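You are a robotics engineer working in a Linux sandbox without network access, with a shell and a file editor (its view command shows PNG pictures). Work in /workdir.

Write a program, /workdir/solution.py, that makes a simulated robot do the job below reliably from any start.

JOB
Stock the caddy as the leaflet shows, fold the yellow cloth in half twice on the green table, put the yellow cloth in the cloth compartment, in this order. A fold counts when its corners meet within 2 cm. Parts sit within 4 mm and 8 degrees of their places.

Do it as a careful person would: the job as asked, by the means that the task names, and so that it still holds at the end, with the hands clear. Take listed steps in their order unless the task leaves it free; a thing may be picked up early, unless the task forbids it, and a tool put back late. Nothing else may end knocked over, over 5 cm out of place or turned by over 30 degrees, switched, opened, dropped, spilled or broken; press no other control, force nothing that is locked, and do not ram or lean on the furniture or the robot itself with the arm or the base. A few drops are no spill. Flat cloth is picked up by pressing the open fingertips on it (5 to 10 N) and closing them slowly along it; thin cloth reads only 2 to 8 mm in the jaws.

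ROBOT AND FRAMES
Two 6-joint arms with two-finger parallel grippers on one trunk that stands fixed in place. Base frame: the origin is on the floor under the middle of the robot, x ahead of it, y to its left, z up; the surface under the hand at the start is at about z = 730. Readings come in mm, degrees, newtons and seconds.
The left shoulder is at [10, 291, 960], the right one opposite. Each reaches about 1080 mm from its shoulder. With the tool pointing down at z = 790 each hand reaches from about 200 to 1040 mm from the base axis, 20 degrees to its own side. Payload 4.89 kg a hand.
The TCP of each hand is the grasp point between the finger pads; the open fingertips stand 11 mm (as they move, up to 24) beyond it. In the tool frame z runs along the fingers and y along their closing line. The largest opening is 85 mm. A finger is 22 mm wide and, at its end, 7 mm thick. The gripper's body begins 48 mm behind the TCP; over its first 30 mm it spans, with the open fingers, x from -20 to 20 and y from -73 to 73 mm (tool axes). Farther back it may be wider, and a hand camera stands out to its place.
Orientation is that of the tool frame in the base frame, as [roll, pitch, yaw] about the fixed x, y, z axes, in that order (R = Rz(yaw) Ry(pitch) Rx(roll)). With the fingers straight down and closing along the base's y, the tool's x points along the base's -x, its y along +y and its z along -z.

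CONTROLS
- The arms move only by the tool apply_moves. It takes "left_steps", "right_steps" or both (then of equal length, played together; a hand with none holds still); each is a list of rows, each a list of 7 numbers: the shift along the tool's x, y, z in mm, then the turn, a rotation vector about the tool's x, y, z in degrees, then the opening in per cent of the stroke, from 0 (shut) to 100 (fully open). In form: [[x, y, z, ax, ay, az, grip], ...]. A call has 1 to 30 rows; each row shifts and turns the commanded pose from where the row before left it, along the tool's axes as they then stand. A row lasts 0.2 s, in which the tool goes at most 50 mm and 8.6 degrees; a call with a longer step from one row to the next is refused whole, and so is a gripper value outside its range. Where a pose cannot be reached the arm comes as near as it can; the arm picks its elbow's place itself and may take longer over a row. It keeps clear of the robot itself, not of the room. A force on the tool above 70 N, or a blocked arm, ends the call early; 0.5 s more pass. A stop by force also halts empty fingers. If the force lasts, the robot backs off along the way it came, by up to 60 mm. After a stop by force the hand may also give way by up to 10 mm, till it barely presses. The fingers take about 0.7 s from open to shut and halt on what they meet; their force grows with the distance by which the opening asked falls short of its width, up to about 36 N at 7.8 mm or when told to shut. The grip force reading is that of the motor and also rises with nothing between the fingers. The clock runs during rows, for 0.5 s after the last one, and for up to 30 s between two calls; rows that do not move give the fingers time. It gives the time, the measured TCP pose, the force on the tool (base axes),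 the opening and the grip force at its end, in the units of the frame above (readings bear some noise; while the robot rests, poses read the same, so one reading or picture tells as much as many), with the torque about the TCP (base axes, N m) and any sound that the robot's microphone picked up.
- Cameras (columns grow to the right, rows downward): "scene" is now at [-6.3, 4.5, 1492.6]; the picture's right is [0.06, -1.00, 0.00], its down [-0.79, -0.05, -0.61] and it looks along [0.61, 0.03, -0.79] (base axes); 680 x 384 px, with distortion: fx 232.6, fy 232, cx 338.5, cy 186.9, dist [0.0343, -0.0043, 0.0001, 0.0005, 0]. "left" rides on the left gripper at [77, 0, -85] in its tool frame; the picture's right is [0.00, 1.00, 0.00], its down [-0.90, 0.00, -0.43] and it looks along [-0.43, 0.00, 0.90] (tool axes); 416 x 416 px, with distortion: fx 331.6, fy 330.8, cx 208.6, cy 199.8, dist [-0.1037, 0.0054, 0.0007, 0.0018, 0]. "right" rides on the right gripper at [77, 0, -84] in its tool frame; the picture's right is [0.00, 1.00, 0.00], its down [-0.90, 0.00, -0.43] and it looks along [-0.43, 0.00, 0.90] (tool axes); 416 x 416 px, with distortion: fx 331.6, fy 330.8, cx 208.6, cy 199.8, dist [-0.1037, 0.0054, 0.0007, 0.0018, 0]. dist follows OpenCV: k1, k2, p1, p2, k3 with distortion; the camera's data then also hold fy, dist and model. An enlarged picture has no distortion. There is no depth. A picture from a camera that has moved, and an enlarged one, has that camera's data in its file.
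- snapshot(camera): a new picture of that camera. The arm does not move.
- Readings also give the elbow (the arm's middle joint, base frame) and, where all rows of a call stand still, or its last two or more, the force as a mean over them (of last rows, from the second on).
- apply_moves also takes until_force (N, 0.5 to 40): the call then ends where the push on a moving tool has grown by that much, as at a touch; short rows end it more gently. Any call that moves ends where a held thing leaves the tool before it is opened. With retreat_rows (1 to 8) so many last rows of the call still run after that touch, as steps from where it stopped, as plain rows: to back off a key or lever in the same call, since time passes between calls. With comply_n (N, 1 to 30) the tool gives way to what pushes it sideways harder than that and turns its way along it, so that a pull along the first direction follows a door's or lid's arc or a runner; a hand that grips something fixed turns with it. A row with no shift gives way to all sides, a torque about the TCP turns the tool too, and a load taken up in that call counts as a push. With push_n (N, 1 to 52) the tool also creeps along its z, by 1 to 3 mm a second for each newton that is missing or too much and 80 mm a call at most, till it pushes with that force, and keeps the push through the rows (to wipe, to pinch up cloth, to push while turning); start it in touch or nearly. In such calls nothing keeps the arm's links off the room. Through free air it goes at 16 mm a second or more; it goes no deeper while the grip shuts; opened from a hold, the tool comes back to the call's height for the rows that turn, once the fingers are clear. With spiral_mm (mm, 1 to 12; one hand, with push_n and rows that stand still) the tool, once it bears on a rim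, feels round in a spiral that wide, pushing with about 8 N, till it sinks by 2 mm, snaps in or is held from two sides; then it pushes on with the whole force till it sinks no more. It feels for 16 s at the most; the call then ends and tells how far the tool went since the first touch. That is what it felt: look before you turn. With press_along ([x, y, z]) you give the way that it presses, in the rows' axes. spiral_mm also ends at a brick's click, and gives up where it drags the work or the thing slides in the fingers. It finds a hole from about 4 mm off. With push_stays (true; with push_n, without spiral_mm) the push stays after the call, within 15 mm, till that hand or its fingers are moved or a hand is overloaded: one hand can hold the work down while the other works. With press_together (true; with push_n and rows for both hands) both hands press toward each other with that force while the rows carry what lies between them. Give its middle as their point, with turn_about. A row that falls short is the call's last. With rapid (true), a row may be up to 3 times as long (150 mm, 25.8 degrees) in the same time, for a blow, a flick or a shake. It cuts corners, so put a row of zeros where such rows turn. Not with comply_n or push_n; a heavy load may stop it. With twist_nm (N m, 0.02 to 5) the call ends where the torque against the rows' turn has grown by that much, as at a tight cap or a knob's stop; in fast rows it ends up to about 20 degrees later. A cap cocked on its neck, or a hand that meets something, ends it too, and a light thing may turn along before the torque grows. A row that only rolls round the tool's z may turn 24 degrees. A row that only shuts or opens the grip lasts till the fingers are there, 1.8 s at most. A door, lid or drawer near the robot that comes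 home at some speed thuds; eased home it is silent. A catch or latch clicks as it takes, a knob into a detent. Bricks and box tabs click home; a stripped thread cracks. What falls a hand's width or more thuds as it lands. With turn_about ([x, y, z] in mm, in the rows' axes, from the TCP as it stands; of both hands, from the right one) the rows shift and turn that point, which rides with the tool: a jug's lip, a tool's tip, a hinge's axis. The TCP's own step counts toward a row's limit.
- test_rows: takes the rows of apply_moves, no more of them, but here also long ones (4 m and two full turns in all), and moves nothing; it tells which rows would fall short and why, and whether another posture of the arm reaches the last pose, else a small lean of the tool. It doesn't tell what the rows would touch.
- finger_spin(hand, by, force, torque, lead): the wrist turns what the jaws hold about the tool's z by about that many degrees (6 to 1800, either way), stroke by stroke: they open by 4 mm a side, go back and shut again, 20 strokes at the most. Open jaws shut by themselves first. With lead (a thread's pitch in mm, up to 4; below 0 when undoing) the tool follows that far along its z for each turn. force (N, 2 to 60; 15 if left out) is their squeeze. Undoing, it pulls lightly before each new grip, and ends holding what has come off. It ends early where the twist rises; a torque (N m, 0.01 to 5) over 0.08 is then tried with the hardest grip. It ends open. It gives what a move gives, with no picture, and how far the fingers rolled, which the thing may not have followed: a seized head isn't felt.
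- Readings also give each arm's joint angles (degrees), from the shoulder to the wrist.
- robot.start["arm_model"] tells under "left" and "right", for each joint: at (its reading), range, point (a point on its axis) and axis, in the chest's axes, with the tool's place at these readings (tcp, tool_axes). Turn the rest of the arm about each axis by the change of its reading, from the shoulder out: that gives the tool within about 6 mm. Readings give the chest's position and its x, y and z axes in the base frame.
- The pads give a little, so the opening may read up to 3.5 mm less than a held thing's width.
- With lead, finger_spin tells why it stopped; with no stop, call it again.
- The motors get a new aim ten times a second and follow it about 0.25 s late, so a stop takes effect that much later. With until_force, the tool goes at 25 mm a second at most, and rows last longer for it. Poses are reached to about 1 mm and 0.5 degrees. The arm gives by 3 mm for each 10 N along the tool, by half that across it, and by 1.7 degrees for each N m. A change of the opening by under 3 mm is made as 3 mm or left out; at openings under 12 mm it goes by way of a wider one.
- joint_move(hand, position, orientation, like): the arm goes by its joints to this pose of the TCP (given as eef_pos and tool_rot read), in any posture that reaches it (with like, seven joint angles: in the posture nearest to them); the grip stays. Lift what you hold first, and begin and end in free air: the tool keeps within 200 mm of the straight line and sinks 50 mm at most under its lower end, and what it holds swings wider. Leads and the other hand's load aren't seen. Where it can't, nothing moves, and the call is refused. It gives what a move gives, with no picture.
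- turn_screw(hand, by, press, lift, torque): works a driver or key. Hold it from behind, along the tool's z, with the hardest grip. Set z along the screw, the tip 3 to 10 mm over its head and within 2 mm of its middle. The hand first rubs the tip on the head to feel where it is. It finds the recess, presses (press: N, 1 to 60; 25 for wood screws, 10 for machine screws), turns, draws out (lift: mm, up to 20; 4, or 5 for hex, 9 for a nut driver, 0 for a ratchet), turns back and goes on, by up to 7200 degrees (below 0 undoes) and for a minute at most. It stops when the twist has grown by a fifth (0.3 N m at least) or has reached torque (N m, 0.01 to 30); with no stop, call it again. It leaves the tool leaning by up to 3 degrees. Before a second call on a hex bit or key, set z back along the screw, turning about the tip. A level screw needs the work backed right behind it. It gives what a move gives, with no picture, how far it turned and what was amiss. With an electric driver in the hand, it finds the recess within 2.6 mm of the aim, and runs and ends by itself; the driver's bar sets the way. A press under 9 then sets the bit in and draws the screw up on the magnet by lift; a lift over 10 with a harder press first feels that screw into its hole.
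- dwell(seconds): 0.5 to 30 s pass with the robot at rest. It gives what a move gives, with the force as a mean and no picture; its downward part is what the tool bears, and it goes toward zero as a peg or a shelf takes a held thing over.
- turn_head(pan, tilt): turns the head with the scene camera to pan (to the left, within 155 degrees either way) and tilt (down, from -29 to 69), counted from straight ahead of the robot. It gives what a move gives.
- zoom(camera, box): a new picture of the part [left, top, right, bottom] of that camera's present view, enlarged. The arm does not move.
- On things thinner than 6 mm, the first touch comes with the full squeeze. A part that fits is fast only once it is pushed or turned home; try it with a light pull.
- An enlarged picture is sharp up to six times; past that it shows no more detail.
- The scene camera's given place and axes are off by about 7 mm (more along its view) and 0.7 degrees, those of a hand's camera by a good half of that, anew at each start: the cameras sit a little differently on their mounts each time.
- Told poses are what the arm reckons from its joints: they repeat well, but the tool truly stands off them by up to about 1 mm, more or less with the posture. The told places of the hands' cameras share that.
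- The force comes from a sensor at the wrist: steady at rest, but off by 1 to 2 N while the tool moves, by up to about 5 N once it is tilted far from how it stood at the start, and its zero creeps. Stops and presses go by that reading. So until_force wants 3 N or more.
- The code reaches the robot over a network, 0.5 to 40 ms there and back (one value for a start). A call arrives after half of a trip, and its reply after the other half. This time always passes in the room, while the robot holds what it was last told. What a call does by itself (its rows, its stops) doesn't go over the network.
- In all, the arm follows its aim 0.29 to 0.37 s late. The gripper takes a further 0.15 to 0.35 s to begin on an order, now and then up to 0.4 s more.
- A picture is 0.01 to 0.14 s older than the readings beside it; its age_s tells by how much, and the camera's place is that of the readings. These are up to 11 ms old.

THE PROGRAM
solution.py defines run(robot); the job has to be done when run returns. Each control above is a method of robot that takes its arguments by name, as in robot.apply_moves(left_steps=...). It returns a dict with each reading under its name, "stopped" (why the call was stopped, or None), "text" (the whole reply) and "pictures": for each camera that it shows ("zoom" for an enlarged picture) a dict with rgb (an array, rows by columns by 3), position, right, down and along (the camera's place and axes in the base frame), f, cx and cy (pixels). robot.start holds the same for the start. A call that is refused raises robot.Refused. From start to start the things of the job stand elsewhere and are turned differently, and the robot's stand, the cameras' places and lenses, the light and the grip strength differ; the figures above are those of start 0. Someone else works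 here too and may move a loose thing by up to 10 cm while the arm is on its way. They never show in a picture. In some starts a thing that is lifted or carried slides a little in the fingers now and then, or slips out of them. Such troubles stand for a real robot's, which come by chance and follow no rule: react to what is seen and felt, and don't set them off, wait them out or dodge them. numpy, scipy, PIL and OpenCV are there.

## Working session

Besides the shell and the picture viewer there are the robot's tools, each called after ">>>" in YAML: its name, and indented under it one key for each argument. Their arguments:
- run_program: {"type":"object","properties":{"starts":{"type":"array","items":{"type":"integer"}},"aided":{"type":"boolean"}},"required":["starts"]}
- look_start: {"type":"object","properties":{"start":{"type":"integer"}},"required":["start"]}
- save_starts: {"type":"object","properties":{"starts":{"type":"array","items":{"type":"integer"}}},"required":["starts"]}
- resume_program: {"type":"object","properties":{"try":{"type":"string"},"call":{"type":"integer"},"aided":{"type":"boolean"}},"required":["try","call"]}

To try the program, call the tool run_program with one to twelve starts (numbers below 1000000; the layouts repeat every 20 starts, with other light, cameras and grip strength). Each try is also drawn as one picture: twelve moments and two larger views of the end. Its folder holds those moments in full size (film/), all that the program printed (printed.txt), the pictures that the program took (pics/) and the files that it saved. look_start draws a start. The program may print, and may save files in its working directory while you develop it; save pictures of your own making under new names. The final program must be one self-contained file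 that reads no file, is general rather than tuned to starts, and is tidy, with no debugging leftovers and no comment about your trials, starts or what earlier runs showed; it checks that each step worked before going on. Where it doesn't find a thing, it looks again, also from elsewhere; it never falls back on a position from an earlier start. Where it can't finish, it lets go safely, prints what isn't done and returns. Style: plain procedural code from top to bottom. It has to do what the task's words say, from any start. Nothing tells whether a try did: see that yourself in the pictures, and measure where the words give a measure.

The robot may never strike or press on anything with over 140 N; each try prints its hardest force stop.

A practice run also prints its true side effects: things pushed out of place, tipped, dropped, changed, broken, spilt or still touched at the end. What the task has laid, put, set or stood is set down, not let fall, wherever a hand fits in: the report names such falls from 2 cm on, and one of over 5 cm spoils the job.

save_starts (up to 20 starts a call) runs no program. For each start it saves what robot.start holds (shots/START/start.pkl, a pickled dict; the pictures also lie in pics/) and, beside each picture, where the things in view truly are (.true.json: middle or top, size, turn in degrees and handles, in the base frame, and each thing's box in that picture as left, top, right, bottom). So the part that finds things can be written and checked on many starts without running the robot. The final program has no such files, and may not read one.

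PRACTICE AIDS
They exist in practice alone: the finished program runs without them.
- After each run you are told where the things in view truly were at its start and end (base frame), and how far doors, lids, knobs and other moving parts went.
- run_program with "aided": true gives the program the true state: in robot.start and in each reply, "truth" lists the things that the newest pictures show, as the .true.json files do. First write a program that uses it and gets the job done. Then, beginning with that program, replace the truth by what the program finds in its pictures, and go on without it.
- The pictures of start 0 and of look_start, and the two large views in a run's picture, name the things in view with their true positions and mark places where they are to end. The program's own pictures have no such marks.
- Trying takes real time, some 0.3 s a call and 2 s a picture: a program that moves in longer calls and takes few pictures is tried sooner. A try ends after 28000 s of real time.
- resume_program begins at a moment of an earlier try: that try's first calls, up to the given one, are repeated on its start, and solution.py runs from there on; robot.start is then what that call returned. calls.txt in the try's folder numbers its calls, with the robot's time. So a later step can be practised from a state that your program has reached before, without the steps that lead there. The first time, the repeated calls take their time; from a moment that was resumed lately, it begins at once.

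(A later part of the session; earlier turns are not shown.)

```bash
cd /workdir && ls && wc -l src/* && cat src/a_head.py src/b_move.py
```

```text
__pycache__
build.sh
cl.sh
dev
mont.py
pics
runs
seq.py
shots
show.sh
show2.sh
solution.py
src
start0
  119 src/a_head.py
  199 src/b_move.py
   74 src/c_see.py
  266 src/d_find.py
  370 src/e_parts.py
  421 src/f_cloth.py
   14 src/z_run.py
 1463 total
"""Stock the caddy, fold the yellow cloth in half twice and lay it in the cloth compartment.

Lengths are in mm and angles in degrees. A pose is a position and a rotation matrix in the base frame.
"""
import cv2
import numpy as np
from scipy.ndimage import map_coordinates
from scipy.optimize import least_squares
from scipy.spatial.transform import Rotation

TABLE = 730.0
UP = np.array([0.0, 0.0, 1.0])
HANDS = ('left', 'right')
SIDE = {'left': 1, 'right': -1}
CAMERA = np.array([77.0, 0.0, -85.0])
PARKED = {'left': (430, 480, 1050), 'right': (400, -640, 1050)}

# The parts, in the leaflet's order. shape: convex pieces from the foot up, each a colour and (height, radius) pairs.
# place: the holder's middle and the height of its rim, in the caddy's frame. rim: the rim's radius.
# hold: the fingertips' height on the part. width: what the jaws close on.
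PARTS = {
    'dusting brush': dict(
        shape=[('brown', [(0, 12.4), (35, 12.4), (39, 10.5)]), (None, [(39, 9.8), (49, 9.8)]),
               ('dark', [(49, 9.8), (70.5, 13), (74.5, 9.7)])],
        place=(-54.1, -59.6, 27.8), rim=15.2, hold=26, width=26),
    'screen cleaner': dict(
        shape=[('blue', [(0, 15), (54, 15), (62, 13), (68, 9)]), ('white', [(65, 10), (87.5, 10), (88.5, 9)])],
        place=(-54.1, 0.2, 27.8), rim=17.7, hold=36, width=30),
    'contact spray can': dict(
        shape=[('red', [(0, 17.5), (63, 17.5)]), (None, [(63, 17.5), (74, 15.8)]),
               ('red', [(73, 15.8), (93, 15.8), (95, 14.3)])],
        place=(-54.1, 60.0, 27.8), rim=20.1, hold=46, width=35),
    'fuse pack': dict(
        shape=[('yellow', [(0, 1), (29, 1)])],
        place=(-116.7, -2.8, 17.6), rim=0, hold=15, width=22),
    'tape roll': dict(
        shape=[('orange', [(0, 26), (18.4, 26)])],
        place=(-117.0, 54.5, 23.0), rim=0, hold=6, width=52),
    'heat paste': dict(
        shape=[('grey', [(0, 14), (36, 14)]), ('white', [(36, 14), (37, 14)])],
        place=(-130.8, -44.6, 19.7), rim=16.5, hold=18, width=28),
    'solder dispenser': dict(
        shape=[('green', [(0, 9.7), (51, 9.7)]), ('dark', [(51, 10.3), (59, 10.3), (61, 7)])],
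        place=(-100.0, -70.2, 23.8), rim=12.5, hold=32, width=21),
}
JAW_ROOM = 11.0
FUSE_HALF = (24.7, 10.7)
CADDY_HALF = (155.0, 93.0)
CADDY_FLOOR = 6.0
COMPARTMENT = np.array([66.0, 0.0, CADDY_FLOOR])
CLOTH = 274.0

# Ranges of greenness, warmth and lightness (see tones).
COLOURS = {
    'table': ((0.11, 0.30), (-0.12, 0.12), (-1.5, 0.9)),
    'grey': ((-0.08, 0.09), (0.02, 0.38), (-1.5, 1.5)),
    'red': ((-1.0, -0.11), (0.25, 2.5), (-2.0, 1.5)),
    'orange': ((-0.14, 0.16), (0.5, 2.5), (-1.2, 1.5)),
    'yellow': ((0.15, 1.0), (0.45, 2.5), (-1.3, 1.5)),
    'brown': ((-0.03, 0.18), (0.42, 1.05), (-1.3, 0.15)),
    'blue': ((-0.1, 0.25), (-2.0, -0.25), (-2.0, 1.0)),
    'green': ((0.27, 1.0), (-0.3, 0.25), (-1.8, -0.1)),
    'white': ((-0.07, 0.10), (0.08, 0.38), (-0.2, 1.5)),
    'dark': ((-0.08, 0.11), (0.0, 0.40), (-2.2, -0.2)),
}

S = {}  # the robot, its last readings and what is known of the table


# ---------------------------------------------------------------- geometry

def norm(v):
    return float(np.linalg.norm(v))


def unit(v):
    return np.asarray(v, float) / (norm(v) + 1e-12)


def heading(v):
    return float(np.degrees(np.arctan2(v[1], v[0])))


def way(angle):
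    return np.array([np.cos(np.radians(angle)), np.sin(np.radians(angle))])


def wrap(angle, period=360):
    return (angle + period / 2) % period - period / 2


def flat(xy, z=0.0):
    return np.array([xy[0], xy[1], z], float)


def turn(vector):
    return Rotation.from_rotvec(np.radians(vector)).as_matrix()


def spin(angle):
    return turn([0, 0, angle])


def down(yaw=0.0, lean=0.0):
    """Fingers down with the camera behind them; yaw and lean turn and tip them ahead."""
    return spin(yaw) @ np.diag([-1.0, 1.0, -1.0]) @ turn([0, -lean, 0])


def tipped(direction, angle):
    """The rotation that leans downward fingers toward a level direction."""
    d = unit(direction)
    return turn(angle * np.array([d[1], -d[0], 0]))


def grid(half, step):
    """Level shifts on a square grid."""
    ticks = np.arange(-half, half + step / 2, step)
    return np.stack(np.meshgrid(ticks, ticks, [0.0], indexing='ij'), -1).reshape(-1, 3)


# ---------------------------------------------------------------- the arms

def shoulder(hand):
    return np.array([60.0, 420.0 * SIDE[hand], 960.0])


def wrist(hand, p, R):
    """The wrist's middle seen from the shoulder, the normal of the arm's plane and the axis that bends the wrist."""
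    centre = p - 242 * R[:, 2] - shoulder(hand)
    swing = heading(centre) + SIDE[hand] * np.degrees(np.arcsin(min(1.0, 134 / norm(centre[:2]))))
    normal = flat(way(swing + 90))
    return centre, normal, unit(np.cross(R[:, 2], normal))


def stretch_and_roll(hand, p, R):
    """How far the arm has to stretch for a pose, and the angle of its last joint."""
    centre, normal, axis = wrist(hand, p, R)
    span = centre - 100 * axis
    roll = np.degrees(np.arctan2(-R[:, 0] @ np.cross(axis, R[:, 2]), -R[:, 0] @ axis))
    return norm(span - normal * (span @ normal)), SIDE[hand] * roll


def reachable(hand, p, R):
    stretch, roll = stretch_and_roll(hand, p, R)
    return stretch < 803 and abs(roll) < 160


def arm_line(hand, p, R):
    """Points along the arm from the elbow to the gripper's body."""
    centre, normal, axis = wrist(hand, p, R)
    bend = centre - 100 * axis
    forearm = bend + SIDE[hand] * 127 * normal
    span = forearm - normal * (forearm @ normal)
    length = min(norm(span), 816)
    along = (length ** 2 + 425 ** 2 - 392 ** 2) / (2 * length)
    elbow = along * unit(span) + np.sqrt(max(0, 425 ** 2 - along ** 2)) * np.cross(unit(span), normal)
    joints = [elbow, forearm, bend, centre, centre + 142 * R[:, 2]]
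    return shoulder(hand) + np.vstack([np.linspace(a, b, 8) for a, b in zip(joints, joints[1:])])


def arms_apart(poses):
    left, right = (arm_line(hand, *poses[hand][:2]) for hand in HANDS)
    return np.linalg.norm(left[:, None] - right, axis=2).min()


def finger_length(opening):
    """How far the fingertips stand beyond the TCP."""
    return np.sqrt(57.15 ** 2 - (opening / 2 - 4.9) ** 2) - 32.9


def hand_points(opening):
    """Points all over the fingers, the gripper, the camera and the wrist, in the tool frame."""
    tip, jaw = finger_length(opening), opening / 2
    boxes = [((-11, 11), (jaw, jaw + 8), (tip - 20, tip)), ((-11, 11), (jaw, jaw + 14), (tip - 40, tip - 20)),
             ((-14, 14), (jaw, jaw + 28), (-48, tip - 40)), ((-20, 20), (0, max(jaw + 31, 62)), (-78, -48)),
             ((-38, 38), (0, 50), (-150, -78)), ((50, 102), (0, 23), (-115, -74)), ((-45, 45), (0, 45), (-290, -150))]
    half = np.vstack([np.stack(np.meshgrid(*[np.linspace(a, b, int((b - a) / 14) + 2) for a, b in box]), -1).reshape(-1, 3)
                      for box in boxes])
    return np.vstack([half, half * [1, -1, 1]])


def box_gap(local, half):
    beyond = abs(local) - half
    return (np.linalg.norm(np.maximum(beyond, 0), axis=1) + np.minimum(beyond.max(1), 0)).min()


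def clearance(points, but=None):
    """The least distance from the points to the caddy, the leaflet and the parts."""
    foot, angle = S['leaflet']
    gaps = [box_gap((points - in_caddy([0, 0, 12])) @ spin(S['caddy'][2]), (*CADDY_HALF, 12)),
            box_gap((points - foot) @ spin(angle) @ turn([0, 20, 0]) - [70, 0, 141], (76, 216, 147))]
    for name, pose in S['parts'].items():
        if name != but:
            local = (points - middle(name, pose)) @ pose[1]
            if name == 'fuse pack':
                gaps.append(box_gap(local, (*FUSE_HALF, height(name) / 2)))
            else:
                gaps.append(box_gap(np.c_[np.hypot(local[:, 0], local[:, 1]), local[:, 2]], (radius(name), height(name) / 2)))
    return min(gaps)


def call(control, **arguments):
    reply = getattr(S['robot'], control)(**arguments)
    if 'left_eef_pos' in reply:
        S['reply'] = reply
    return reply


def width(hand):
    return S['reply'][hand + '_width']


def force(hand):
    return np.array(S['reply'][hand + '_ft_force'], float)


def measured(hand):
    angles = S['reply'][hand + '_tool_rot']
    return np.array(S['reply'][hand + '_eef_pos'], float), Rotation.from_euler('xyz', angles, degrees=True).as_matrix()


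def move(ways, step=45, wait=0, **options):
    """Move hands together along straight lines. ways gives each hand's stations (position, rotation, opening),
    where None or nothing keeps a value. Tells whether the move ran to its end."""
    aims = {hand: S['aim'][hand] for hand in ways}
    rows = {hand: [] for hand in ways}
    for stations in zip(*ways.values()):
        legs, count = {}, 1
        for hand, station in zip(ways, stations):
            p, R, opening = (*station, None, None)[:3]
            p0, R0 = aims[hand]
            aims[hand] = (p0 if p is None else np.array(p, float), R0 if R is None else R)
            if opening is not None:
                S['grip'][hand] = float(np.clip(opening / 0.85, 0, 100))
            legs[hand] = (R0, aims[hand][0] - p0, Rotation.from_matrix(R0.T @ aims[hand][1]).as_rotvec(degrees=True))
            count = max(count, int(np.ceil(norm(legs[hand][1]) / step)), int(np.ceil(norm(legs[hand][2]) / 8)))
        for hand, (R0, shift, rotation) in legs.items():
            rows[hand] += [[*(shift @ R0 @ turn(rotation * i / count) / count).tolist(), *(rotation / count).tolist(),
                            S['grip'][hand]] for i in range(count)]
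    for hand in ways:
        rows[hand] += [[0, 0, 0, 0, 0, 0, S['grip'][hand]]] * wait
    for first in range(0, len(rows[hand]), 30):
        steps = {hand + '_steps': rows[hand][first:first + 30] for hand in ways}
        if call('apply_moves', **steps, **options)['stopped']:
            break
    misses = {hand: norm(measured(hand)[0] - aims[hand][0]) for hand in ways}
    for hand in ways:
        exact = not S['reply']['stopped'] and 'push_n' not in options and misses[hand] < 8
        S['aim'][hand] = aims[hand] if exact else measured(hand)
    return not S['reply']['stopped'] and max(misses.values()) < 25


def go(hand, p=None, R=None, opening=None, **options):
    return move({hand: [(p, R, opening)]}, **options)


def shifted(hand, shift):
    return S['aim'][hand][0] + shift


def lifted(hand, z):
    """The hand's position, raised to a height over the table if it is lower."""
    return shifted(hand, UP * max(0.0, TABLE + z - S['aim'][hand][0][2]))


def route(hand, start, goal):
    """Stations from one pose to another that turn the last joint through its middle, not against its stop."""
    first, last = (stretch_and_roll(hand, *pose)[1] for pose in (start, goal))
    if abs(last - first) < 140:
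        return [goal]
    return [((start[0] + goal[0]) / 2, goal[1] @ spin(SIDE[hand] * (last - first) / 2)), goal]


def along_route(stations):
    """Poses on the way through the stations."""
    for (p0, R0), (p1, R1) in zip(stations, stations[1:]):
        rotation = Rotation.from_matrix(R0.T @ R1).as_rotvec(degrees=True)
        for share in np.linspace(0, 1, int(norm(p1 - p0) / 25 + norm(rotation) / 20) + 2):
            yield p0 + share * (p1 - p0), R0 @ turn(share * rotation)


def travel(hand, p, R, opening=None, then=()):
    """Take an empty hand to a pose over the things on the table, and on through further stations."""
    points = hand_points(85)
    for z in (150, 220, 290, 360):
        first = (lifted(hand, z), S['aim'][hand][1])
        stations = [first] + route(hand, first, (p + UP * max(0, TABLE + z - p[2]), R))
        if 'leaflet' not in S or min(clearance(q + points @ A.T) for q, A in along_route(stations)) > 8:
            break
    stations = [first] + [(q, A, opening) for q, A in stations[1:] + [(p, R)]]
    return move({hand: stations + list(then)}, wait=1)


def park(hand):
    travel(hand, np.array(PARKED[hand], float), down())


def view(point, R, distance):
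    """The pose from which a hand's camera sees a point a little above the picture's middle."""
    return point - R @ (CAMERA + distance * np.array([-0.27, 0, 0.963])), R


def snapshot(hand):
    return remounted(call('snapshot', camera=hand)['pictures'][hand], S['mount'][hand])


def head_picture(point=None, size=0):
    """The head's whole picture, or an enlarged one that spans about this size around a point."""
    if point is None:
        pic = S['wide'] = call('snapshot', camera='scene')['pictures']['scene']
    else:
        wide = S['wide']
        u, v = project(wide, point - S['head shift'])
        half = size / 2 * wide['f'] / ((point - wide['position']) @ wide['along'])
        box = np.clip([u - 1.77 * half, v - half, u + 1.77 * half, v + half], 0, wide['rgb'].shape[1::-1] * 2)
        pic = call('zoom', camera='scene', box=[int(edge) for edge in box])['pictures']['zoom']
    return dict(pic, position=pic['position'] + S['head shift'])
```

```bash
cd /workdir && cat src/f_cloth.py src/z_run.py
```

```text
# ---------------------------------------------------------------- seeing the cloth
# A cloth as seen is its outline and the points within it, both in x and y.

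def cloth_in(pic, around, half, step, z):
    """The largest yellow patch over the green table within a square, taken to lie at this height."""
    near, right, left = S['table']
    points = flat(around, TABLE + z) + grid(half, step).reshape(int(2 * half / step) + 1, -1, 3)
    pixels = project(pic, points)
    tint = sample(pic['rgb'][..., 0].astype(np.float32) - pic['rgb'][..., 2], pixels)
    mask = ((sample(coloured(pic, 'yellow'), pixels) > 0.5) & (tint > 0.45 * cv2.dilate(tint, np.ones((7, 7)))) &
            (points[..., 0] > near - 60) & (points[..., 1] > right) & (points[..., 1] < left)).astype(np.uint8)
    contour = max(cv2.findContours(mask, cv2.RETR_EXTERNAL, cv2.CHAIN_APPROX_NONE)[0], key=cv2.contourArea, default=None)
    if contour is None or cv2.contourArea(contour) * step ** 2 < 5000:
        return None
    filled = cv2.fillPoly(np.zeros_like(mask), [contour], 1)
    return points[contour[:, 0, 1], contour[:, 0, 0], :2], points[filled > 0][:, :2]


def cloth_from_head():
    for hand in HANDS:
        park(hand)
    for pan, tilt in ((10, 52), (35, 48), (-20, 48)):
        call('turn_head', pan=pan, tilt=tilt)
        cloth = cloth_in(head_picture(), (S['table'][0] + 300, np.mean(S['table'][1:])), 600, 4, 10)
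        if cloth:
            return cloth[1].mean(0)
    raise RuntimeError("the yellow cloth wasn't found")


def look_down(point, distance):
    """The left hand's picture from above a point, with the right arm out of the way."""
    poses = [view(flat(point, TABLE), down(0, lean), distance) for lean in range(-12, 40, 6)]
    pose = next((pose for pose in poses if reachable('left', *pose)), poses[-1])
    raised = {hand: (lifted(hand, 190), S['aim'][hand][1]) for hand in HANDS}
    goals = {'left': pose, 'right': (np.array([min(point[0], 600), point[1] - 330, TABLE + 260]), down())}
    ways = {hand: route(hand, raised[hand], goals[hand]) for hand in HANDS}
    if not move({hand: [raised[hand], ways[hand][0], (*goals[hand], 85)] for hand in HANDS}, wait=1):
        go('right', *goals['right'])
        go('left', *pose, 85, wait=1)
    return snapshot('left')


def look_at_cloth(around=None, z=2):
    """The whole cloth as seen from above."""
    for attempt in range(6):
        around = cloth_from_head() if around is None else around
        pic = look_down(around, 490 + 30 * attempt)
        cloth = cloth_in(pic, around, 330, 1, z)
        if cloth:
            u, v = project(pic, np.insert(cloth[0], 2, TABLE + z, axis=1)).T
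            clear_of_fingers = (v < 252) | (abs(u - pic['cx']) < 108)
            if clear_of_fingers.all() and min(u.min(), v.min()) > 5 and max(u.max(), v.max()) < 410:
                return cloth
        around = cloth and (cloth[0].min(0) + cloth[0].max(0)) / 2
    raise RuntimeError("the yellow cloth wasn't seen whole")


def openness(cloth):
    return len(cloth[1]) / CLOTH ** 2


def wedge(cloth, point, reach):
    """The direction in which the cloth lies from a point of its outline, and the angle that it fills there."""
    offsets = cloth[1][abs(cloth[1][:, 0] - point[0]) < reach] - point
    offsets = offsets[np.hypot(*offsets.T) < reach]
    return unit(offsets.mean(0)), 360 * len(offsets) / (np.pi * reach ** 2)


def bluntness(cloth, point):
    """How much blunter than a cloth's corner the outline is at a point."""
    return (max(0, wedge(cloth, point, 16)[1] - 106) + max(0, wedge(cloth, point, 40)[1] - 100)) / 20


def flaw(cloth, point):
    """How much the outline at a point differs from a flat corner's. Under 1 is as good as flat."""
    return max(abs(wedge(cloth, point, 16)[1] - 104) / 22, abs(wedge(cloth, point, 40)[1] - 95) / 14)


def tips(cloth):
    """The points where the outline juts out."""
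    outline, found = cloth[0], []
    bends = cv2.approxPolyDP(outline.astype(np.float32)[:, None], 4, True)[:, 0].astype(float)
    for point in sorted(bends, key=lambda point: wedge(cloth, point, 40)[1]):
        inward, angle = wedge(cloth, point, 40)
        if angle < 155 and all(norm(point - other) > 22 for other in found):
            close = outline[np.hypot(*(outline - point).T) < 14]
            found.append(close[np.argmin(close @ inward)])
    return found


def corners_of(cloth):
    """The corners of a cloth that lies as a rectangle: near right, far right, far left and near left."""
    angle = wrap(cv2.minAreaRect(cloth[0].astype(np.float32))[2], 90)
    return np.array([cloth[0][np.argmax(cloth[0] @ way(angle + a))] for a in (-135, -45, 45, 135)])


def sides_of(corners):
    return np.hypot(*(corners - np.roll(corners, -1, 0)).T)


# ---------------------------------------------------------------- handling the cloth

def work_area():
    """The middle of the free place beside the caddy."""
    wall = in_caddy(grid(1, 2) * [*CADDY_HALF, 0])[:, 1].max()
    return np.array([S['table'][0] + 170, wall + 200])


def fingertips_at(spot, z, R, opening=0):
    """The hand's pose that brings the lowest edge of the fingertips to a height over a spot of the table."""
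    edge = -11 * np.sign(R[2, 0]) * min(1, abs(R[2, 0]) / 0.1)
    return flat(spot, TABLE + z) - R @ [edge, 0, finger_length(opening)], R


def stretched_to(hand, spot, z, R):
    """The same for shut fingers, which lean away from the shoulder as far as the arm's reach needs."""
    for angle in range(0, 46, 3):
        A = tipped(spot - shoulder(hand)[:2], angle) @ R
        p = flat(spot, TABLE + z) - A[:, 2] * finger_length(0)
        if stretch_and_roll(hand, p, A)[0] < 798:
            break
    return p, A


def pinch_lean(hand, spot, yaw, opening):
    """The least lean with which a hand can press both fingertips on a spot, or None."""
    points = hand_points(opening)
    for lean in (0, 12, -12, 22, -22, 32, -32):
        poses = [fingertips_at(spot, z, down(yaw, lean), opening) for z in (0, 60)]
        if all(reachable(hand, *pose) and clearance(pose[0] + points @ pose[1].T) > 6 for pose in poses):
            return lean
    return None


def press(spots, newtons):
    """Set each hand's fingertips on its spot of the table with about this force."""
    free = {hand: force(hand)[2] for hand in spots}
    depths = {hand: newtons / 3.3 - 1.3 for hand in spots}
    for hand in spots:
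        S['aim'][hand] = (measured(hand)[0], S['aim'][hand][1])
    for attempt in range(5):
        move({hand: [fingertips_at(spot, -depths[hand], S['aim'][hand][1], width(hand))] for hand, spot in spots.items()},
             step=10, wait=1)
        lack = {hand: newtons - force(hand)[2] + free[hand] for hand in spots}
        if max(abs(missing) for missing in lack.values()) < 2:
            break
        depths = {hand: depths[hand] + lack[hand] / 3.3 for hand in spots}


def slide_fingers(shifts, first, last, rise, pace=6):
    """Open or shut the fingers along the table while each hand moves by its shift, then raise the hands."""
    openings = [*np.linspace(max(first, 12), max(last, 12), int(abs(last - first) / pace) + 1)[1:], last, last, last]
    ways = {}
    for hand, shift in shifts.items():
        p, R = S['aim'][hand]
        ways[hand] = [(p + flat(shift) * (opening - first) / (last - first) -
                       0.85 * (finger_length(opening) - finger_length(first)) * R[:, 2], R, opening) for opening in openings]
        ways[hand].append((ways[hand][-1][0] + UP * rise,))
    move(ways)


def hover(grips, opening):
    """Bring the fingertips just over their spots. grips gives each hand's spot, its rotation and a shift."""
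    ways = {}
    for hand, (spot, R, _) in grips.items():
        above = stretched_to(hand, spot, 140, R)
        ways[hand] = [route(hand, S['aim'][hand], above)[0], (*above, opening)]
        ways[hand] += [fingertips_at(spot, z, R, opening) for z in (60, 20)]
    return move(ways, wait=1)


def pinch(grips, opening, newtons=6, pace=6):
    """Pinch up the cloth, shifting the hands while the fingers shut. Tells whether every hand holds cloth."""
    if not hover(grips, opening):
        return False
    press({hand: grip[0] for hand, grip in grips.items()}, newtons)
    slide_fingers({hand: grip[2] for hand, grip in grips.items()}, opening, 0, 8, pace)
    return all(width(hand) > 0.9 for hand in grips)


def let_go(hands):
    move({hand: [(None, None, 42), (None,), (None,), (None,), (lifted(hand, 90),)] for hand in hands})


def holding_at(yaws, span, centre, z, angle=90, tilt=np.eye(3)):
    """The poses of one or two hands that hold a line of the cloth: its span, its middle, height and heading."""
    return {hand: stretched_to(hand, centre + SIDE[hand] * span / 2 * way(angle), z, tilt @ down(yaw + angle))
            for hand, yaw in yaws.items()}


def carry_cloth(stations, **options):
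    """Take the hands through the stations. Tells whether they got there and still hold the cloth."""
    hands = list(stations[0])
    done = move({hand: [station[hand] for station in stations] for hand in hands}, **options)
    return done and all(width(hand) > 0.9 for hand in hands)


# ---------------------------------------------------------------- spreading the cloth

def drag_out(cloth, used):
    """Hang the cloth from a tip and lay it down along the table, which brings out its corners.
    Gives the place where that tip comes to lie."""
    centre, start, end = cloth[1].mean(0), work_area() + [30, 380], work_area() + [30, -100]

    def merit(tip):
        return norm(tip - centre) / 40 - bluntness(cloth, tip) - 3 * any(norm(tip - spot) < 45 for spot in used)

    choices = [(tip, wedge(cloth, tip, 30)[0]) for tip in sorted(tips(cloth), key=merit, reverse=True)]
    for tip, inward in choices + [(centre, way(0)), (centre, way(90))]:
        spot = tip + 22 * inward
        for flip in sorted((0, -180), key=lambda flip: abs(wrap(heading(inward) + flip) - 90 - flip)):
            yaw, R = heading(inward) + flip, down(90 + flip)
            lean = pinch_lean('left', spot, yaw, 38)
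            if lean is None:
                continue
            raised = stretched_to('left', spot, 200, down(yaw))
            hang = [raised] + route('left', raised, stretched_to('left', start, 390, R))
            drag = [stretched_to('left', spot, z, R) for spot, z in ((start - [0, 100], 345), (end + [0, 55], 30), (end, 10))]
            if pinch({'left': (spot, down(yaw, lean), (0, 0))}, 38, pace=40) and move({'left': hang}, wait=1):
                move({'left': drag}, step=35)
            let_go(['left'])
            return [end - [0, 20]]
    raise RuntimeError('the yellow cloth is out of reach')


def lay_ends(direction):
    """Where the held edge begins and ends its way, toward the far side (1) or toward the robot (-1)."""
    near, y = S['table'][0], work_area()[1]
    far = min(near + 350, shoulder('right')[0] + np.sqrt(990 ** 2 - (y - 120 - shoulder('right')[1]) ** 2))
    return [np.array([x, y]) for x in ((near + 15, far - 10) if direction > 0 else (far + 20, near + 70))]


def plan_edge(cloth, ends):
    """How both hands can pinch the edge between two tips, the left one first, and lay it down again. Two flat
    corners are taken by a ridge along the edge, which leaves them flat; other tips are taken between the fingers."""
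    along = unit(ends[0] - ends[1])
    angle = heading(along)
    if not 35 < angle < 145:
        return None
    direction = -1 if (cloth[1].mean(0) - ends[0]) @ way(angle - 90) > 0 else 1
    inward, goal = -direction * way(angle - 90), lay_ends(direction)[1]
    neat = norm(ends[0] - ends[1]) > 255 and openness(cloth) > 0.7 and all(flaw(cloth, end) < 1 for end in ends)
    cost, grips, yaws = abs(angle - 90) / 120, {}, {}
    for hand, end in zip(HANDS, ends):
        back = -SIDE[hand] * along
        if neat:
            band = cloth[1][abs((cloth[1] - end) @ inward - 45) < 3]
            spot, facings, shift = band[np.argmin(band @ back)] + 17 * back, [angle], 10 * inward
        else:
            middle_line = wedge(cloth, end, 45)[0]
            spot, facings, shift = end + 24 * middle_line, heading(middle_line) + np.array([0, 25, -25]), 10 * back
        options = []
        for yaw in (facing + flip for facing in facings for flip in (0, 180)):
            lean, final = pinch_lean(hand, spot, yaw, 44), yaw + 90 - angle
            rolls = [stretch_and_roll(hand, *stretched_to(hand, q, 100, down(a)))[1]
                     for q, a in ((spot, yaw), (goal + [0, SIDE[hand] * 120], final))]
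            if lean is not None and max(map(abs, rolls)) < 150 and np.ptp(rolls) < 150:
                options.append((abs(lean) / 25 + abs(wrap(yaw - facings[0], 180)) / 30 + 0.2 * (way(final)[1] > 0), yaw, lean))
        if not options:
            return None
        effort, yaw, lean = min(options)
        cost, grips[hand], yaws[hand] = cost + effort, (spot, down(yaw, lean), shift), yaw - angle
    if arms_apart({hand: fingertips_at(grip[0], 0, grip[1]) for hand, grip in grips.items()}) < 135:
        return None
    return cost, grips, yaws, direction, neat


def best_edge(cloth, used):
    """The plan for the two tips that are most likely neighbouring corners of the cloth, or None."""
    points = tips(cloth)
    blunt = [bluntness(cloth, point) for point in points]
    apex = np.argmin([norm(point - used[0]) for point in points]) if len(used) == 1 else None
    best = (8 if len(used) == 1 or openness(cloth) > 0.48 else 3, None)
    for i, j in ((i, j) for i, a in enumerate(points) for j, b in enumerate(points) if 180 < norm(a - b) < 335):
        length = norm(points[i] - points[j])
        across = (cloth[0] - points[i]) @ way(heading(points[j] - points[i]) + 90)
        overhang = -(across * np.sign(across.mean())).min()
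        cost = blunt[i] + blunt[j] + max(0, 262 - length) / 30 + max(0, length - 280) / 25 + max(0, overhang - 10) / 12
        if apex is None:
            cost += (0, 0.5, 3)[sum(any(norm(points[k] - spot) < 60 for spot in used) for k in (i, j))]
        elif apex in (i, j):
            cost += 2 * (length > max(290, np.hypot(*(cloth[0] - points[apex]).T).max() - 10)) - blunt[apex]
        else:
            cost += 3
        plan = cost < best[0] and plan_edge(cloth, (points[i], points[j]))
        if plan and cost + plan[0] < best[0]:
            best = (cost + plan[0], plan[1:])
    return best[1]


def stretch_edge(grips, yaws, direction, neat):
    """Hang the cloth from an edge, draw that taut and lay the cloth down. Gives the places where it was held."""
    left, right = (grips[hand][0] + grips[hand][2] for hand in HANDS)
    span, centre, angle = norm(left - right), (left + right) / 2, heading(left - right)
    start, end = lay_ends(direction)
    ahead, length = np.array([direction, 0.0]), 215 if neat else 250
    lift = [holding_at(yaws, span - 3, centre + share * (start - centre), z, angle + share * (90 - angle))
            for share, z in ((0, 110), (0.5, 230), (1, length + 25))]
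    if not (pinch(grips, 44) if neat else pinch(grips, 38, pace=40)) or not carry_cloth(lift, wait=1):
        let_go(HANDS)
        return []
    move({hand: [(shifted(hand, [0, SIDE[hand] * max(8, 160 - span / 2), 0]),)] for hand in HANDS}, step=4, until_force=3)
    left, right = (p + R[:, 2] * finger_length(0) for p, R in map(measured, HANDS))
    span = norm(left - right) - 4
    path = [(start + 28 * ahead, length - 8), (start + 85 * ahead, length - 45)]
    path += [(end - 35 * ahead, 36), (end - 20 * ahead, 32)] if neat else [(end - 30 * ahead, 22), (end, 8)]
    if carry_cloth([holding_at(yaws, span, spot, z) for spot, z in path], step=30) and neat:
        spots = {hand: end - 34 * ahead + [0, SIDE[hand] * span / 2] for hand in HANDS}
        leans = {hand: pinch_lean(hand, spots[hand] + 30 * ahead, yaws[hand] + 90, 66) or 0 for hand in HANDS}
        move({hand: [fingertips_at(spots[hand], 6, down(yaws[hand] + 90, leans[hand])), (None, None, 13)] for hand in HANDS},
             step=12, wait=1)
        press(spots, 4)
        slide_fingers({hand: 44 * ahead for hand in HANDS}, 13, 66, 80)
    else:
        let_go(HANDS)
    return [end + [10 * direction, SIDE[hand] * 135] for hand in HANDS]


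def iron(cloth, corner):
    """Wipe a corner flat: one finger stays on the cloth while the other slides out over the corner."""
    inward = unit(cloth[1].mean(0) - corner)
    depth = np.clip(240 - norm(cloth[1].mean(0) - corner), 45, 60)
    spot, options = corner + depth * inward, []
    for hand in HANDS:
        for yaw in heading(inward) + np.array([90, -90]):
            leans = [pinch_lean(hand, q, yaw, opening) for q, opening in ((spot, 0), (spot - 36 * inward, 72))]
            if None not in leans:
                options.append((max(map(abs, leans)) + 15 * (hand == 'right'), hand, yaw, max(leans, key=abs)))
    if options:
        _, hand, yaw, lean = min(options)
        if hand == 'right':
            go('left', shifted('left', [-60, 200, 0]))
        if hover({hand: (spot, down(yaw, lean), None)}, 0):
            press({hand: spot}, 6)
            slide_fingers({hand: -36 * inward}, 0, 72, 70, 8)


def flaws(cloth):
    """For each corner of a cloth that lies nearly flat: how far it is from lying right. Under 1 is flat."""
    corners = corners_of(cloth)
    short = np.maximum(0, CLOTH - 4 - sides_of(corners))
    return np.array([flaw(cloth, corner) for corner in corners]) + (short + np.roll(short, 1)) / 30


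def spread(cloth):
    """Work the cloth until it lies flat, and give it as it then lies."""
    used, strokes = [], np.zeros(4)
    for attempt in range(30):
        faults = flaws(cloth)
        if openness(cloth) > 0.93 and faults.max() < 1:
            return cloth
        worst = np.argmax(faults - strokes)
        if openness(cloth) > 0.82 and sides_of(corners_of(cloth)).min() > 222 and strokes[worst] < 2 and strokes.sum() < 5:
            iron(cloth, corners_of(cloth)[worst])
            strokes[worst] += 1
        else:
            plan = best_edge(cloth, used)
            used, strokes = stretch_edge(*plan) if plan else drag_out(cloth, used), np.zeros(4)
        cloth = look_at_cloth(work_area())
    raise RuntimeError("the yellow cloth didn't come to lie flat")


# ---------------------------------------------------------------- folding the cloth and putting it away

def lay_doubled(yaws, span, start, ahead, length, travel, floor=0):
    """Lay the cloth that hangs from the fingers down along a direction, and draw the fingers off its crease."""
    path = [(0, length - 3, 0), (0.28, length - 22, 0), (0.78, 38, 24), (1, 12, 40)]
    stations = [holding_at(yaws, span, start + share * travel * ahead, floor + z, 90, tipped(-ahead, lean))
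                for share, z, lean in path]
    if not carry_cloth(stations, step=18, wait=1):
        return let_go(yaws)
    back = flat(ahead) * (150 - length)
    move({hand: [(shifted(hand, UP * 4), None, 14), (None,), (None,), (shifted(hand, back + UP * 24),),
                 (shifted(hand, back + UP * 120),)] for hand in yaws}, step=20)


def first_fold(cloth):
    """Lift the flat cloth by its middle line and lay it down doubled, with the crease toward the robot."""
    corners = corners_of(cloth)
    ends = (corners[2] + corners[3]) / 2, (corners[0] + corners[1]) / 2
    centre, along = np.mean(ends, 0), unit(ends[0] - ends[1])
    angle, grips = heading(along), {}
    line = cloth[1][abs((cloth[1] - centre) @ way(angle + 90)) < 1.5] @ along - centre @ along
    for hand, reach in zip(HANDS, (line.max() - 16, line.min() + 16)):
        spot = centre + reach * along
        grips[hand] = (spot, down(angle - 180, pinch_lean(hand, spot, angle - 180, 44) or 0), (0, 0))
    yaws, span, near = {hand: -180 for hand in HANDS}, np.ptp(line) - 32, S['table'][0]
    start = np.array([np.clip(740, near + 215, near + 320), work_area()[1]])
    if pinch(grips, 44) and carry_cloth([holding_at(yaws, span, centre, 150, angle), holding_at(yaws, span, start, 140)], wait=2):
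        lay_doubled(yaws, span, start, way(180), 114, 159)
    else:
        let_go(HANDS)


def second_fold(strip):
    """Lift the doubled cloth midway between its corners and lay it down with the new crease to the left."""
    corners = corners_of(strip)
    angle = heading(corners[2] - corners[1])
    spot = (corners[1] + corners[2]) / 2 + 58 * way(angle + 90)
    yaws, start = {'left': -90}, np.array([S['table'][0] + 170, work_area()[1] - 80])
    if pinch({'left': (spot, down(angle - 90), (0, 0))}, 64, 8, 5) and \
            carry_cloth([holding_at(yaws, 0, spot, 130, angle), holding_at(yaws, 0, start, 125)], step=30, wait=2):
        lay_doubled(yaws, 0, start, way(90), 98, 143)
    else:
        let_go(['left'])


def put_away(quarter):
    """Take the folded cloth by its last crease and lay it in the compartment."""
    corners = corners_of(quarter)
    angle = heading(corners[2] + corners[3] - corners[0] - corners[1])
    crease, outward = (corners[2] + corners[3]) / 2, way(angle)
    grip = (crease - 14 * outward, tipped(-outward, 5) @ down(angle - 90), -26 * outward)
    yaws, start = {'left': -90}, in_caddy(COMPARTMENT)[:2] - [0, 88]
    lift = [holding_at(yaws, 0, crease - back * outward, z, angle) for back, z in ((55, 70), (110, 165))]
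    if pinch({'left': grip}, 60, 8, 5) and carry_cloth(lift + [holding_at(yaws, 0, start, 165)], step=25, wait=2):
        lay_doubled(yaws, 0, start, way(90), 108, 130, CADDY_FLOOR)
    else:
        let_go(['left'])

def begin(robot):
    S.clear()
    S.update({'robot': robot, 'reply': robot.start, 'parts': {}, 'stocked': [], 'dropped': set(), 'head shift': np.zeros(3),
              'mount': {hand: np.zeros(6) for hand in HANDS}, 'grip': {hand: 100.0 for hand in HANDS}})
    S['aim'] = {hand: measured(hand) for hand in HANDS}


def run(robot):
    begin(robot)
    survey()
    for name in PARTS:
        stock(name)
    park('right')
```

```bash
cd /workdir && cat build.sh cl.sh dev/chooks.py dev/hooks.py dev/r_flat.py dev/tcl.py; ls dev
```

```text
#!/bin/bash
# build.sh [extra dev files]
cd /workdir; cat src/[a-z]_*.py "$@" > solution.py; python3 -m py_compile solution.py && python3 -m pyflakes solution.py 2>/dev/null; wc -l solution.py
#!/bin/bash
# cl.sh run starts...
r=$1; shift
for s in "$@"; do echo "== $s"; grep -E "^(LOOK|PINCH|FLAT|FOLD|STOW|NOTE)|STOP.*(block|left the|70)" runs/${r}_start$s/log.txt | sed -E 's/\.[0-9]\b//g' | cut -c1-150; done
python3 seq.py $r ${H:-180} "$@"

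# ======== cloth hooks
_ci=cloth_in; _K=[0]; _TAG=['']
def _corners():
    t=_T.get('yellow cloth'); return np.array(t['own_corners']) if t else None
def _gaps():
    O=_corners(); return [int(round(norm(O[i]-O[j]))) for i,j in((0,1),(1,2),(2,3),(3,0),(0,2),(1,3))] if O is not None else None
def cloth_in(pic,around,half,step,z):
    c=_ci(pic,around,half,step,z)
    if step==1 and c:
        _K[0]+=1; m=c[1].mean(0).round(); pts=flat(m,TABLE+z)+grid(230,1).reshape(461,461,3)[::-1,::-1]
        u=project(pic,pts).astype(np.float32); im=np.ascontiguousarray(cv2.remap(pic['rgb'],u[...,0],u[...,1],cv2.INTER_LINEAR)[...,::-1])
        px=lambda q:(int(230-(q[1]-m[1])),int(230-(q[0]-m[0])))
        for q in tips(c): cv2.circle(im,px(q),3,(0,0,255),1)
        O=_corners()
        for i,q in enumerate(O if O is not None else []): cv2.putText(im,str(i),(px(q)[0]-4,px(q)[1]+4),0,0.5,(255,0,0),1)
        who=_sys._getframe(2).f_code.co_name[:7]
        cv2.imwrite(f'top{_K[0]:02d}_{who}.png',im)
        C=corners_of(c)
        log('LOOK',_K[0],who,'t',S['reply']['time'],'open',openness(c),'sides',sides_of(C),'blunt',np.array([bluntness(c,q) for q in C]),'gaps',_gaps())
        _PICS.append((who,c[0].astype(np.float32),O,S['table'],S['caddy'],_N[0])); _pk.dump(_PICS,open('looks.pkl','wb'))
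    return c
_pinch=pinch
def pinch(grips,*a,**k):
    r=_pinch(grips,*a,**k); log('PINCH',_sys._getframe(1).f_code.co_name,r,*[(h[0],g[0],width(h),round(S['reply'][h+'_grasp_force'])) for h,g in grips.items()]); return r
def _stocked():
    for n in PARTS: S['parts'][n]=holder_pose(n); S['stocked'].append(n)

# ======== development hooks
import sys as _sys, pickle as _pk, time as _tm
_T={}; _PICS=[]
def _f(v):
    if isinstance(v,(tuple,list)): return '('+' '.join(_f(x) for x in v)+')'
    if isinstance(v,np.ndarray):
        if v.shape==(3,3): return 'R'+_f(Rotation.from_matrix(v).as_euler('xyz',degrees=True))
        return '['+' '.join(_f(x) for x in v)+']' if v.size<13 else f'<{v.shape}>'
    if isinstance(v,(float,np.floating)): return f'{v:.2f}' if abs(v)<1.5 else f'{v:.1f}'
    if isinstance(v,dict): return '{}'
    return str(v)
def log(*a): open('log.txt','a').write(' '.join(_f(v) for v in a)+'\n')
_call=call; _N=[0]
def call(control,**kw):
    r=_call(control,**kw); _N[0]+=1
    f=_sys._getframe(1); st=[]
    while f and len(st)<3:
        if f.f_code.co_name not in('move','go','w','<lambda>'): st.append(f'{f.f_code.co_name}:{f.f_lineno}')
        f=f.f_back
    hs=[h for h in HANDS if h+'_steps' in kw]
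    log(f'#{_N[0]}',r.get('time'),control[:4],st[0],*[(h[0],np.array(r[h+'_eef_pos']),'F',np.array(r[h+'_ft_force']),'w',r[h+'_width'],'gf',round(r[h+'_grasp_force'])) for h in hs],*(['STOP',r['stopped'][15:80]] if r.get('stopped') else []))
    ex=[l for l in r.get('text','').split('\n') if l.strip() and not l.startswith(('left','right','chest','head','time','truth','scene','zoom'))]
    ex=[l for l in ex if not l.startswith('stopped')]
    if ex and control=='apply_moves': log('     TEXT',' | '.join(ex)[:200])
    for t in r.get('truth') or []:
        n=t['name'].replace('orange ',''); o=_T.get(n)
        if 'centre' in t and n!='yellow cloth' and 'shirt' not in n and o and (norm(np.subtract(o['centre'],t['centre']))>1.5 or abs(o.get('tilt',0)-t.get('tilt',0))>1): log('     TRUTH',n,np.array(t['centre']),'tilt',t.get('tilt'),'yaw',t.get('yaw'),'was',np.array(o['centre']))
        _T[n]=t
    return r
def _wrap(n,show=lambda a,r:r):
    g=globals()[n]
    def w(*a,**k):
        r=g(*a,**k); log('   ',n,*[x for x in a if isinstance(x,str)],'->',show(a,r)); return r
    globals()[n]=w
def _err(a,r):
    t=_T.get(a[1]); return (r[1],'err',middle(a[1],r[0])-t['centre']) if t else r
def _held(a,r):
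    t=_T.get(a[1]); _PICS.append(({k:v for k,v in a[0].items() if k in('rgb','position','right','down','along','f','fy','cx','cy','dist')},a[1],a[2],measured('right'),S['caddy'],t)); _pk.dump(_PICS,open('held.pkl','wb'))
    return (r[1],'d',r[0][0]-a[2][0],r[0][1]-a[2][1],'err',middle(a[1],held_pose(r[0]))-t['centre'] if t else 0)
for _n in('fit_mount','fit_caddy','upside_down','seated','parts_from_hand','table_bounds','find_leaflet'): _wrap(_n)
_wrap('fit_resting',_err); _wrap('plan_grasp',lambda a,r:(r[0],round(heading(r[1][1][:,1])-90),r[2])); _wrap('likeness',lambda a,r:r) if 0 else 0

_lk=likeness
def likeness(pic,name,pose,shifts):
    r=_lk(pic,name,pose,shifts)
    if len(shifts)==1: log('    likeness',name,r)
    return r
def run(robot):
    begin(robot); survey(); _stocked()
    cloth=look_at_cloth()
    for n in range(7):
        if n==0: used=[]
        if lies_flat(cloth): log('FLAT',n,S['reply']['time']); break
        plan = best_edge(cloth, used)
        used = stretch_edge(*plan) if plan else drag_out(cloth, used)
        cloth = look_at_cloth(work_area())
import sys,glob,json,cv2,numpy as np,time,os
sys.path.insert(0,'/workdir/dev'); from mock import *
from load import sheet
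G={}; exec(''.join(open(f).read() for f in sorted(glob.glob('/workdir/src/*.py'))),G); globals().update(G)
def world(s):
    m=Mock(s,[]); begin(m); T={t['name']:t for t in m.T}; c=T['grey caddy']['centre']
    S['caddy']=np.array([c[0],c[1],0.]); S['table']=(c[0]-195,c[1]-394,c[1]+730); S['leaflet']=(np.array([c[0]+194,c[1]+100,730.]),0)
    for n in PARTS: S['parts'][n]=holder_pose(n)
    return m
def load(p):
    c={k:np.array(v) if isinstance(v,list) else v for k,v in json.load(open(p[:-3]+'json')).items()}; c['rgb']=cv2.imread(p)[...,::-1].copy(); return c
if __name__=='__main__':
  ims=[]
  for s in (0,1,3,4,13):
    world(s); used=[]
    for p in sorted(glob.glob(f'/workdir/runs/009_start{s}/pics/*left.png'))[1:8]:
        pic=load(p); t0=time.time(); c=cloth_in(pic,work_area(),330,1,2)
        if not c: continue
        t1=time.time(); plan=best_edge(c,used); t2=time.time()
        m=c[1].mean(0).round(); pts=flat(m,732)+grid(230,1).reshape(461,461,3)[::-1,::-1]
        u=project(pic,pts).astype(np.float32); im=cv2.remap(pic['rgb'],u[...,0],u[...,1],cv2.INTER_LINEAR)
        px=lambda q:(int(230-(q[1]-m[1])),int(230-(q[0]-m[0])))
        for q in c[0]: cv2.circle(im,px(q),0,(255,0,255),1)
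        if plan:
            for h,(q,R,sh) in plan[0].items(): cv2.line(im,px(q+R[:2,1]*22),px(q-R[:2,1]*22),(255,0,0),4); cv2.line(im,px(q),px(q+R[:2,0]*70),(0,0,255),2)
        used=stretch_edge(*plan) if plan else drag_out(c,used)
        C=corners_of(c); print(s,round(openness(c),2),sides_of(C).round(),[round(bluntness(c,q),1) for q in C],lies_flat(c),bool(plan),len(used),round(t1-t0,1),round(t2-t1,1))
        ims.append(im)
  sheet(ims,7,200)
arm.py
c1.py
cadfit.pkl
cadfit.py
chooks.py
e1.py
e2.py
e3.py
e4.py
e5.py
e6.py
fitprof.py
flat2.py
flat3.py
flat4.py
geo.py
hooks.py
layouts.pkl
lib0.py
lib1.py
lib2.py
lib3.py
lib4.py
load.py
m0.py
m1.py
m2.py
m3.py
m4.py
m5.py
m6.py
m7.py
m8.py
mkset.py
mock.py
mock2.py
p1.py
pairs.pkl
peg.py
prof.py
r_flat.py
sc.py
sc2.py
sil.pkl
t4.py
t5.py
t6.py
t7.py
tcl.py
tfind.py
th.py
```

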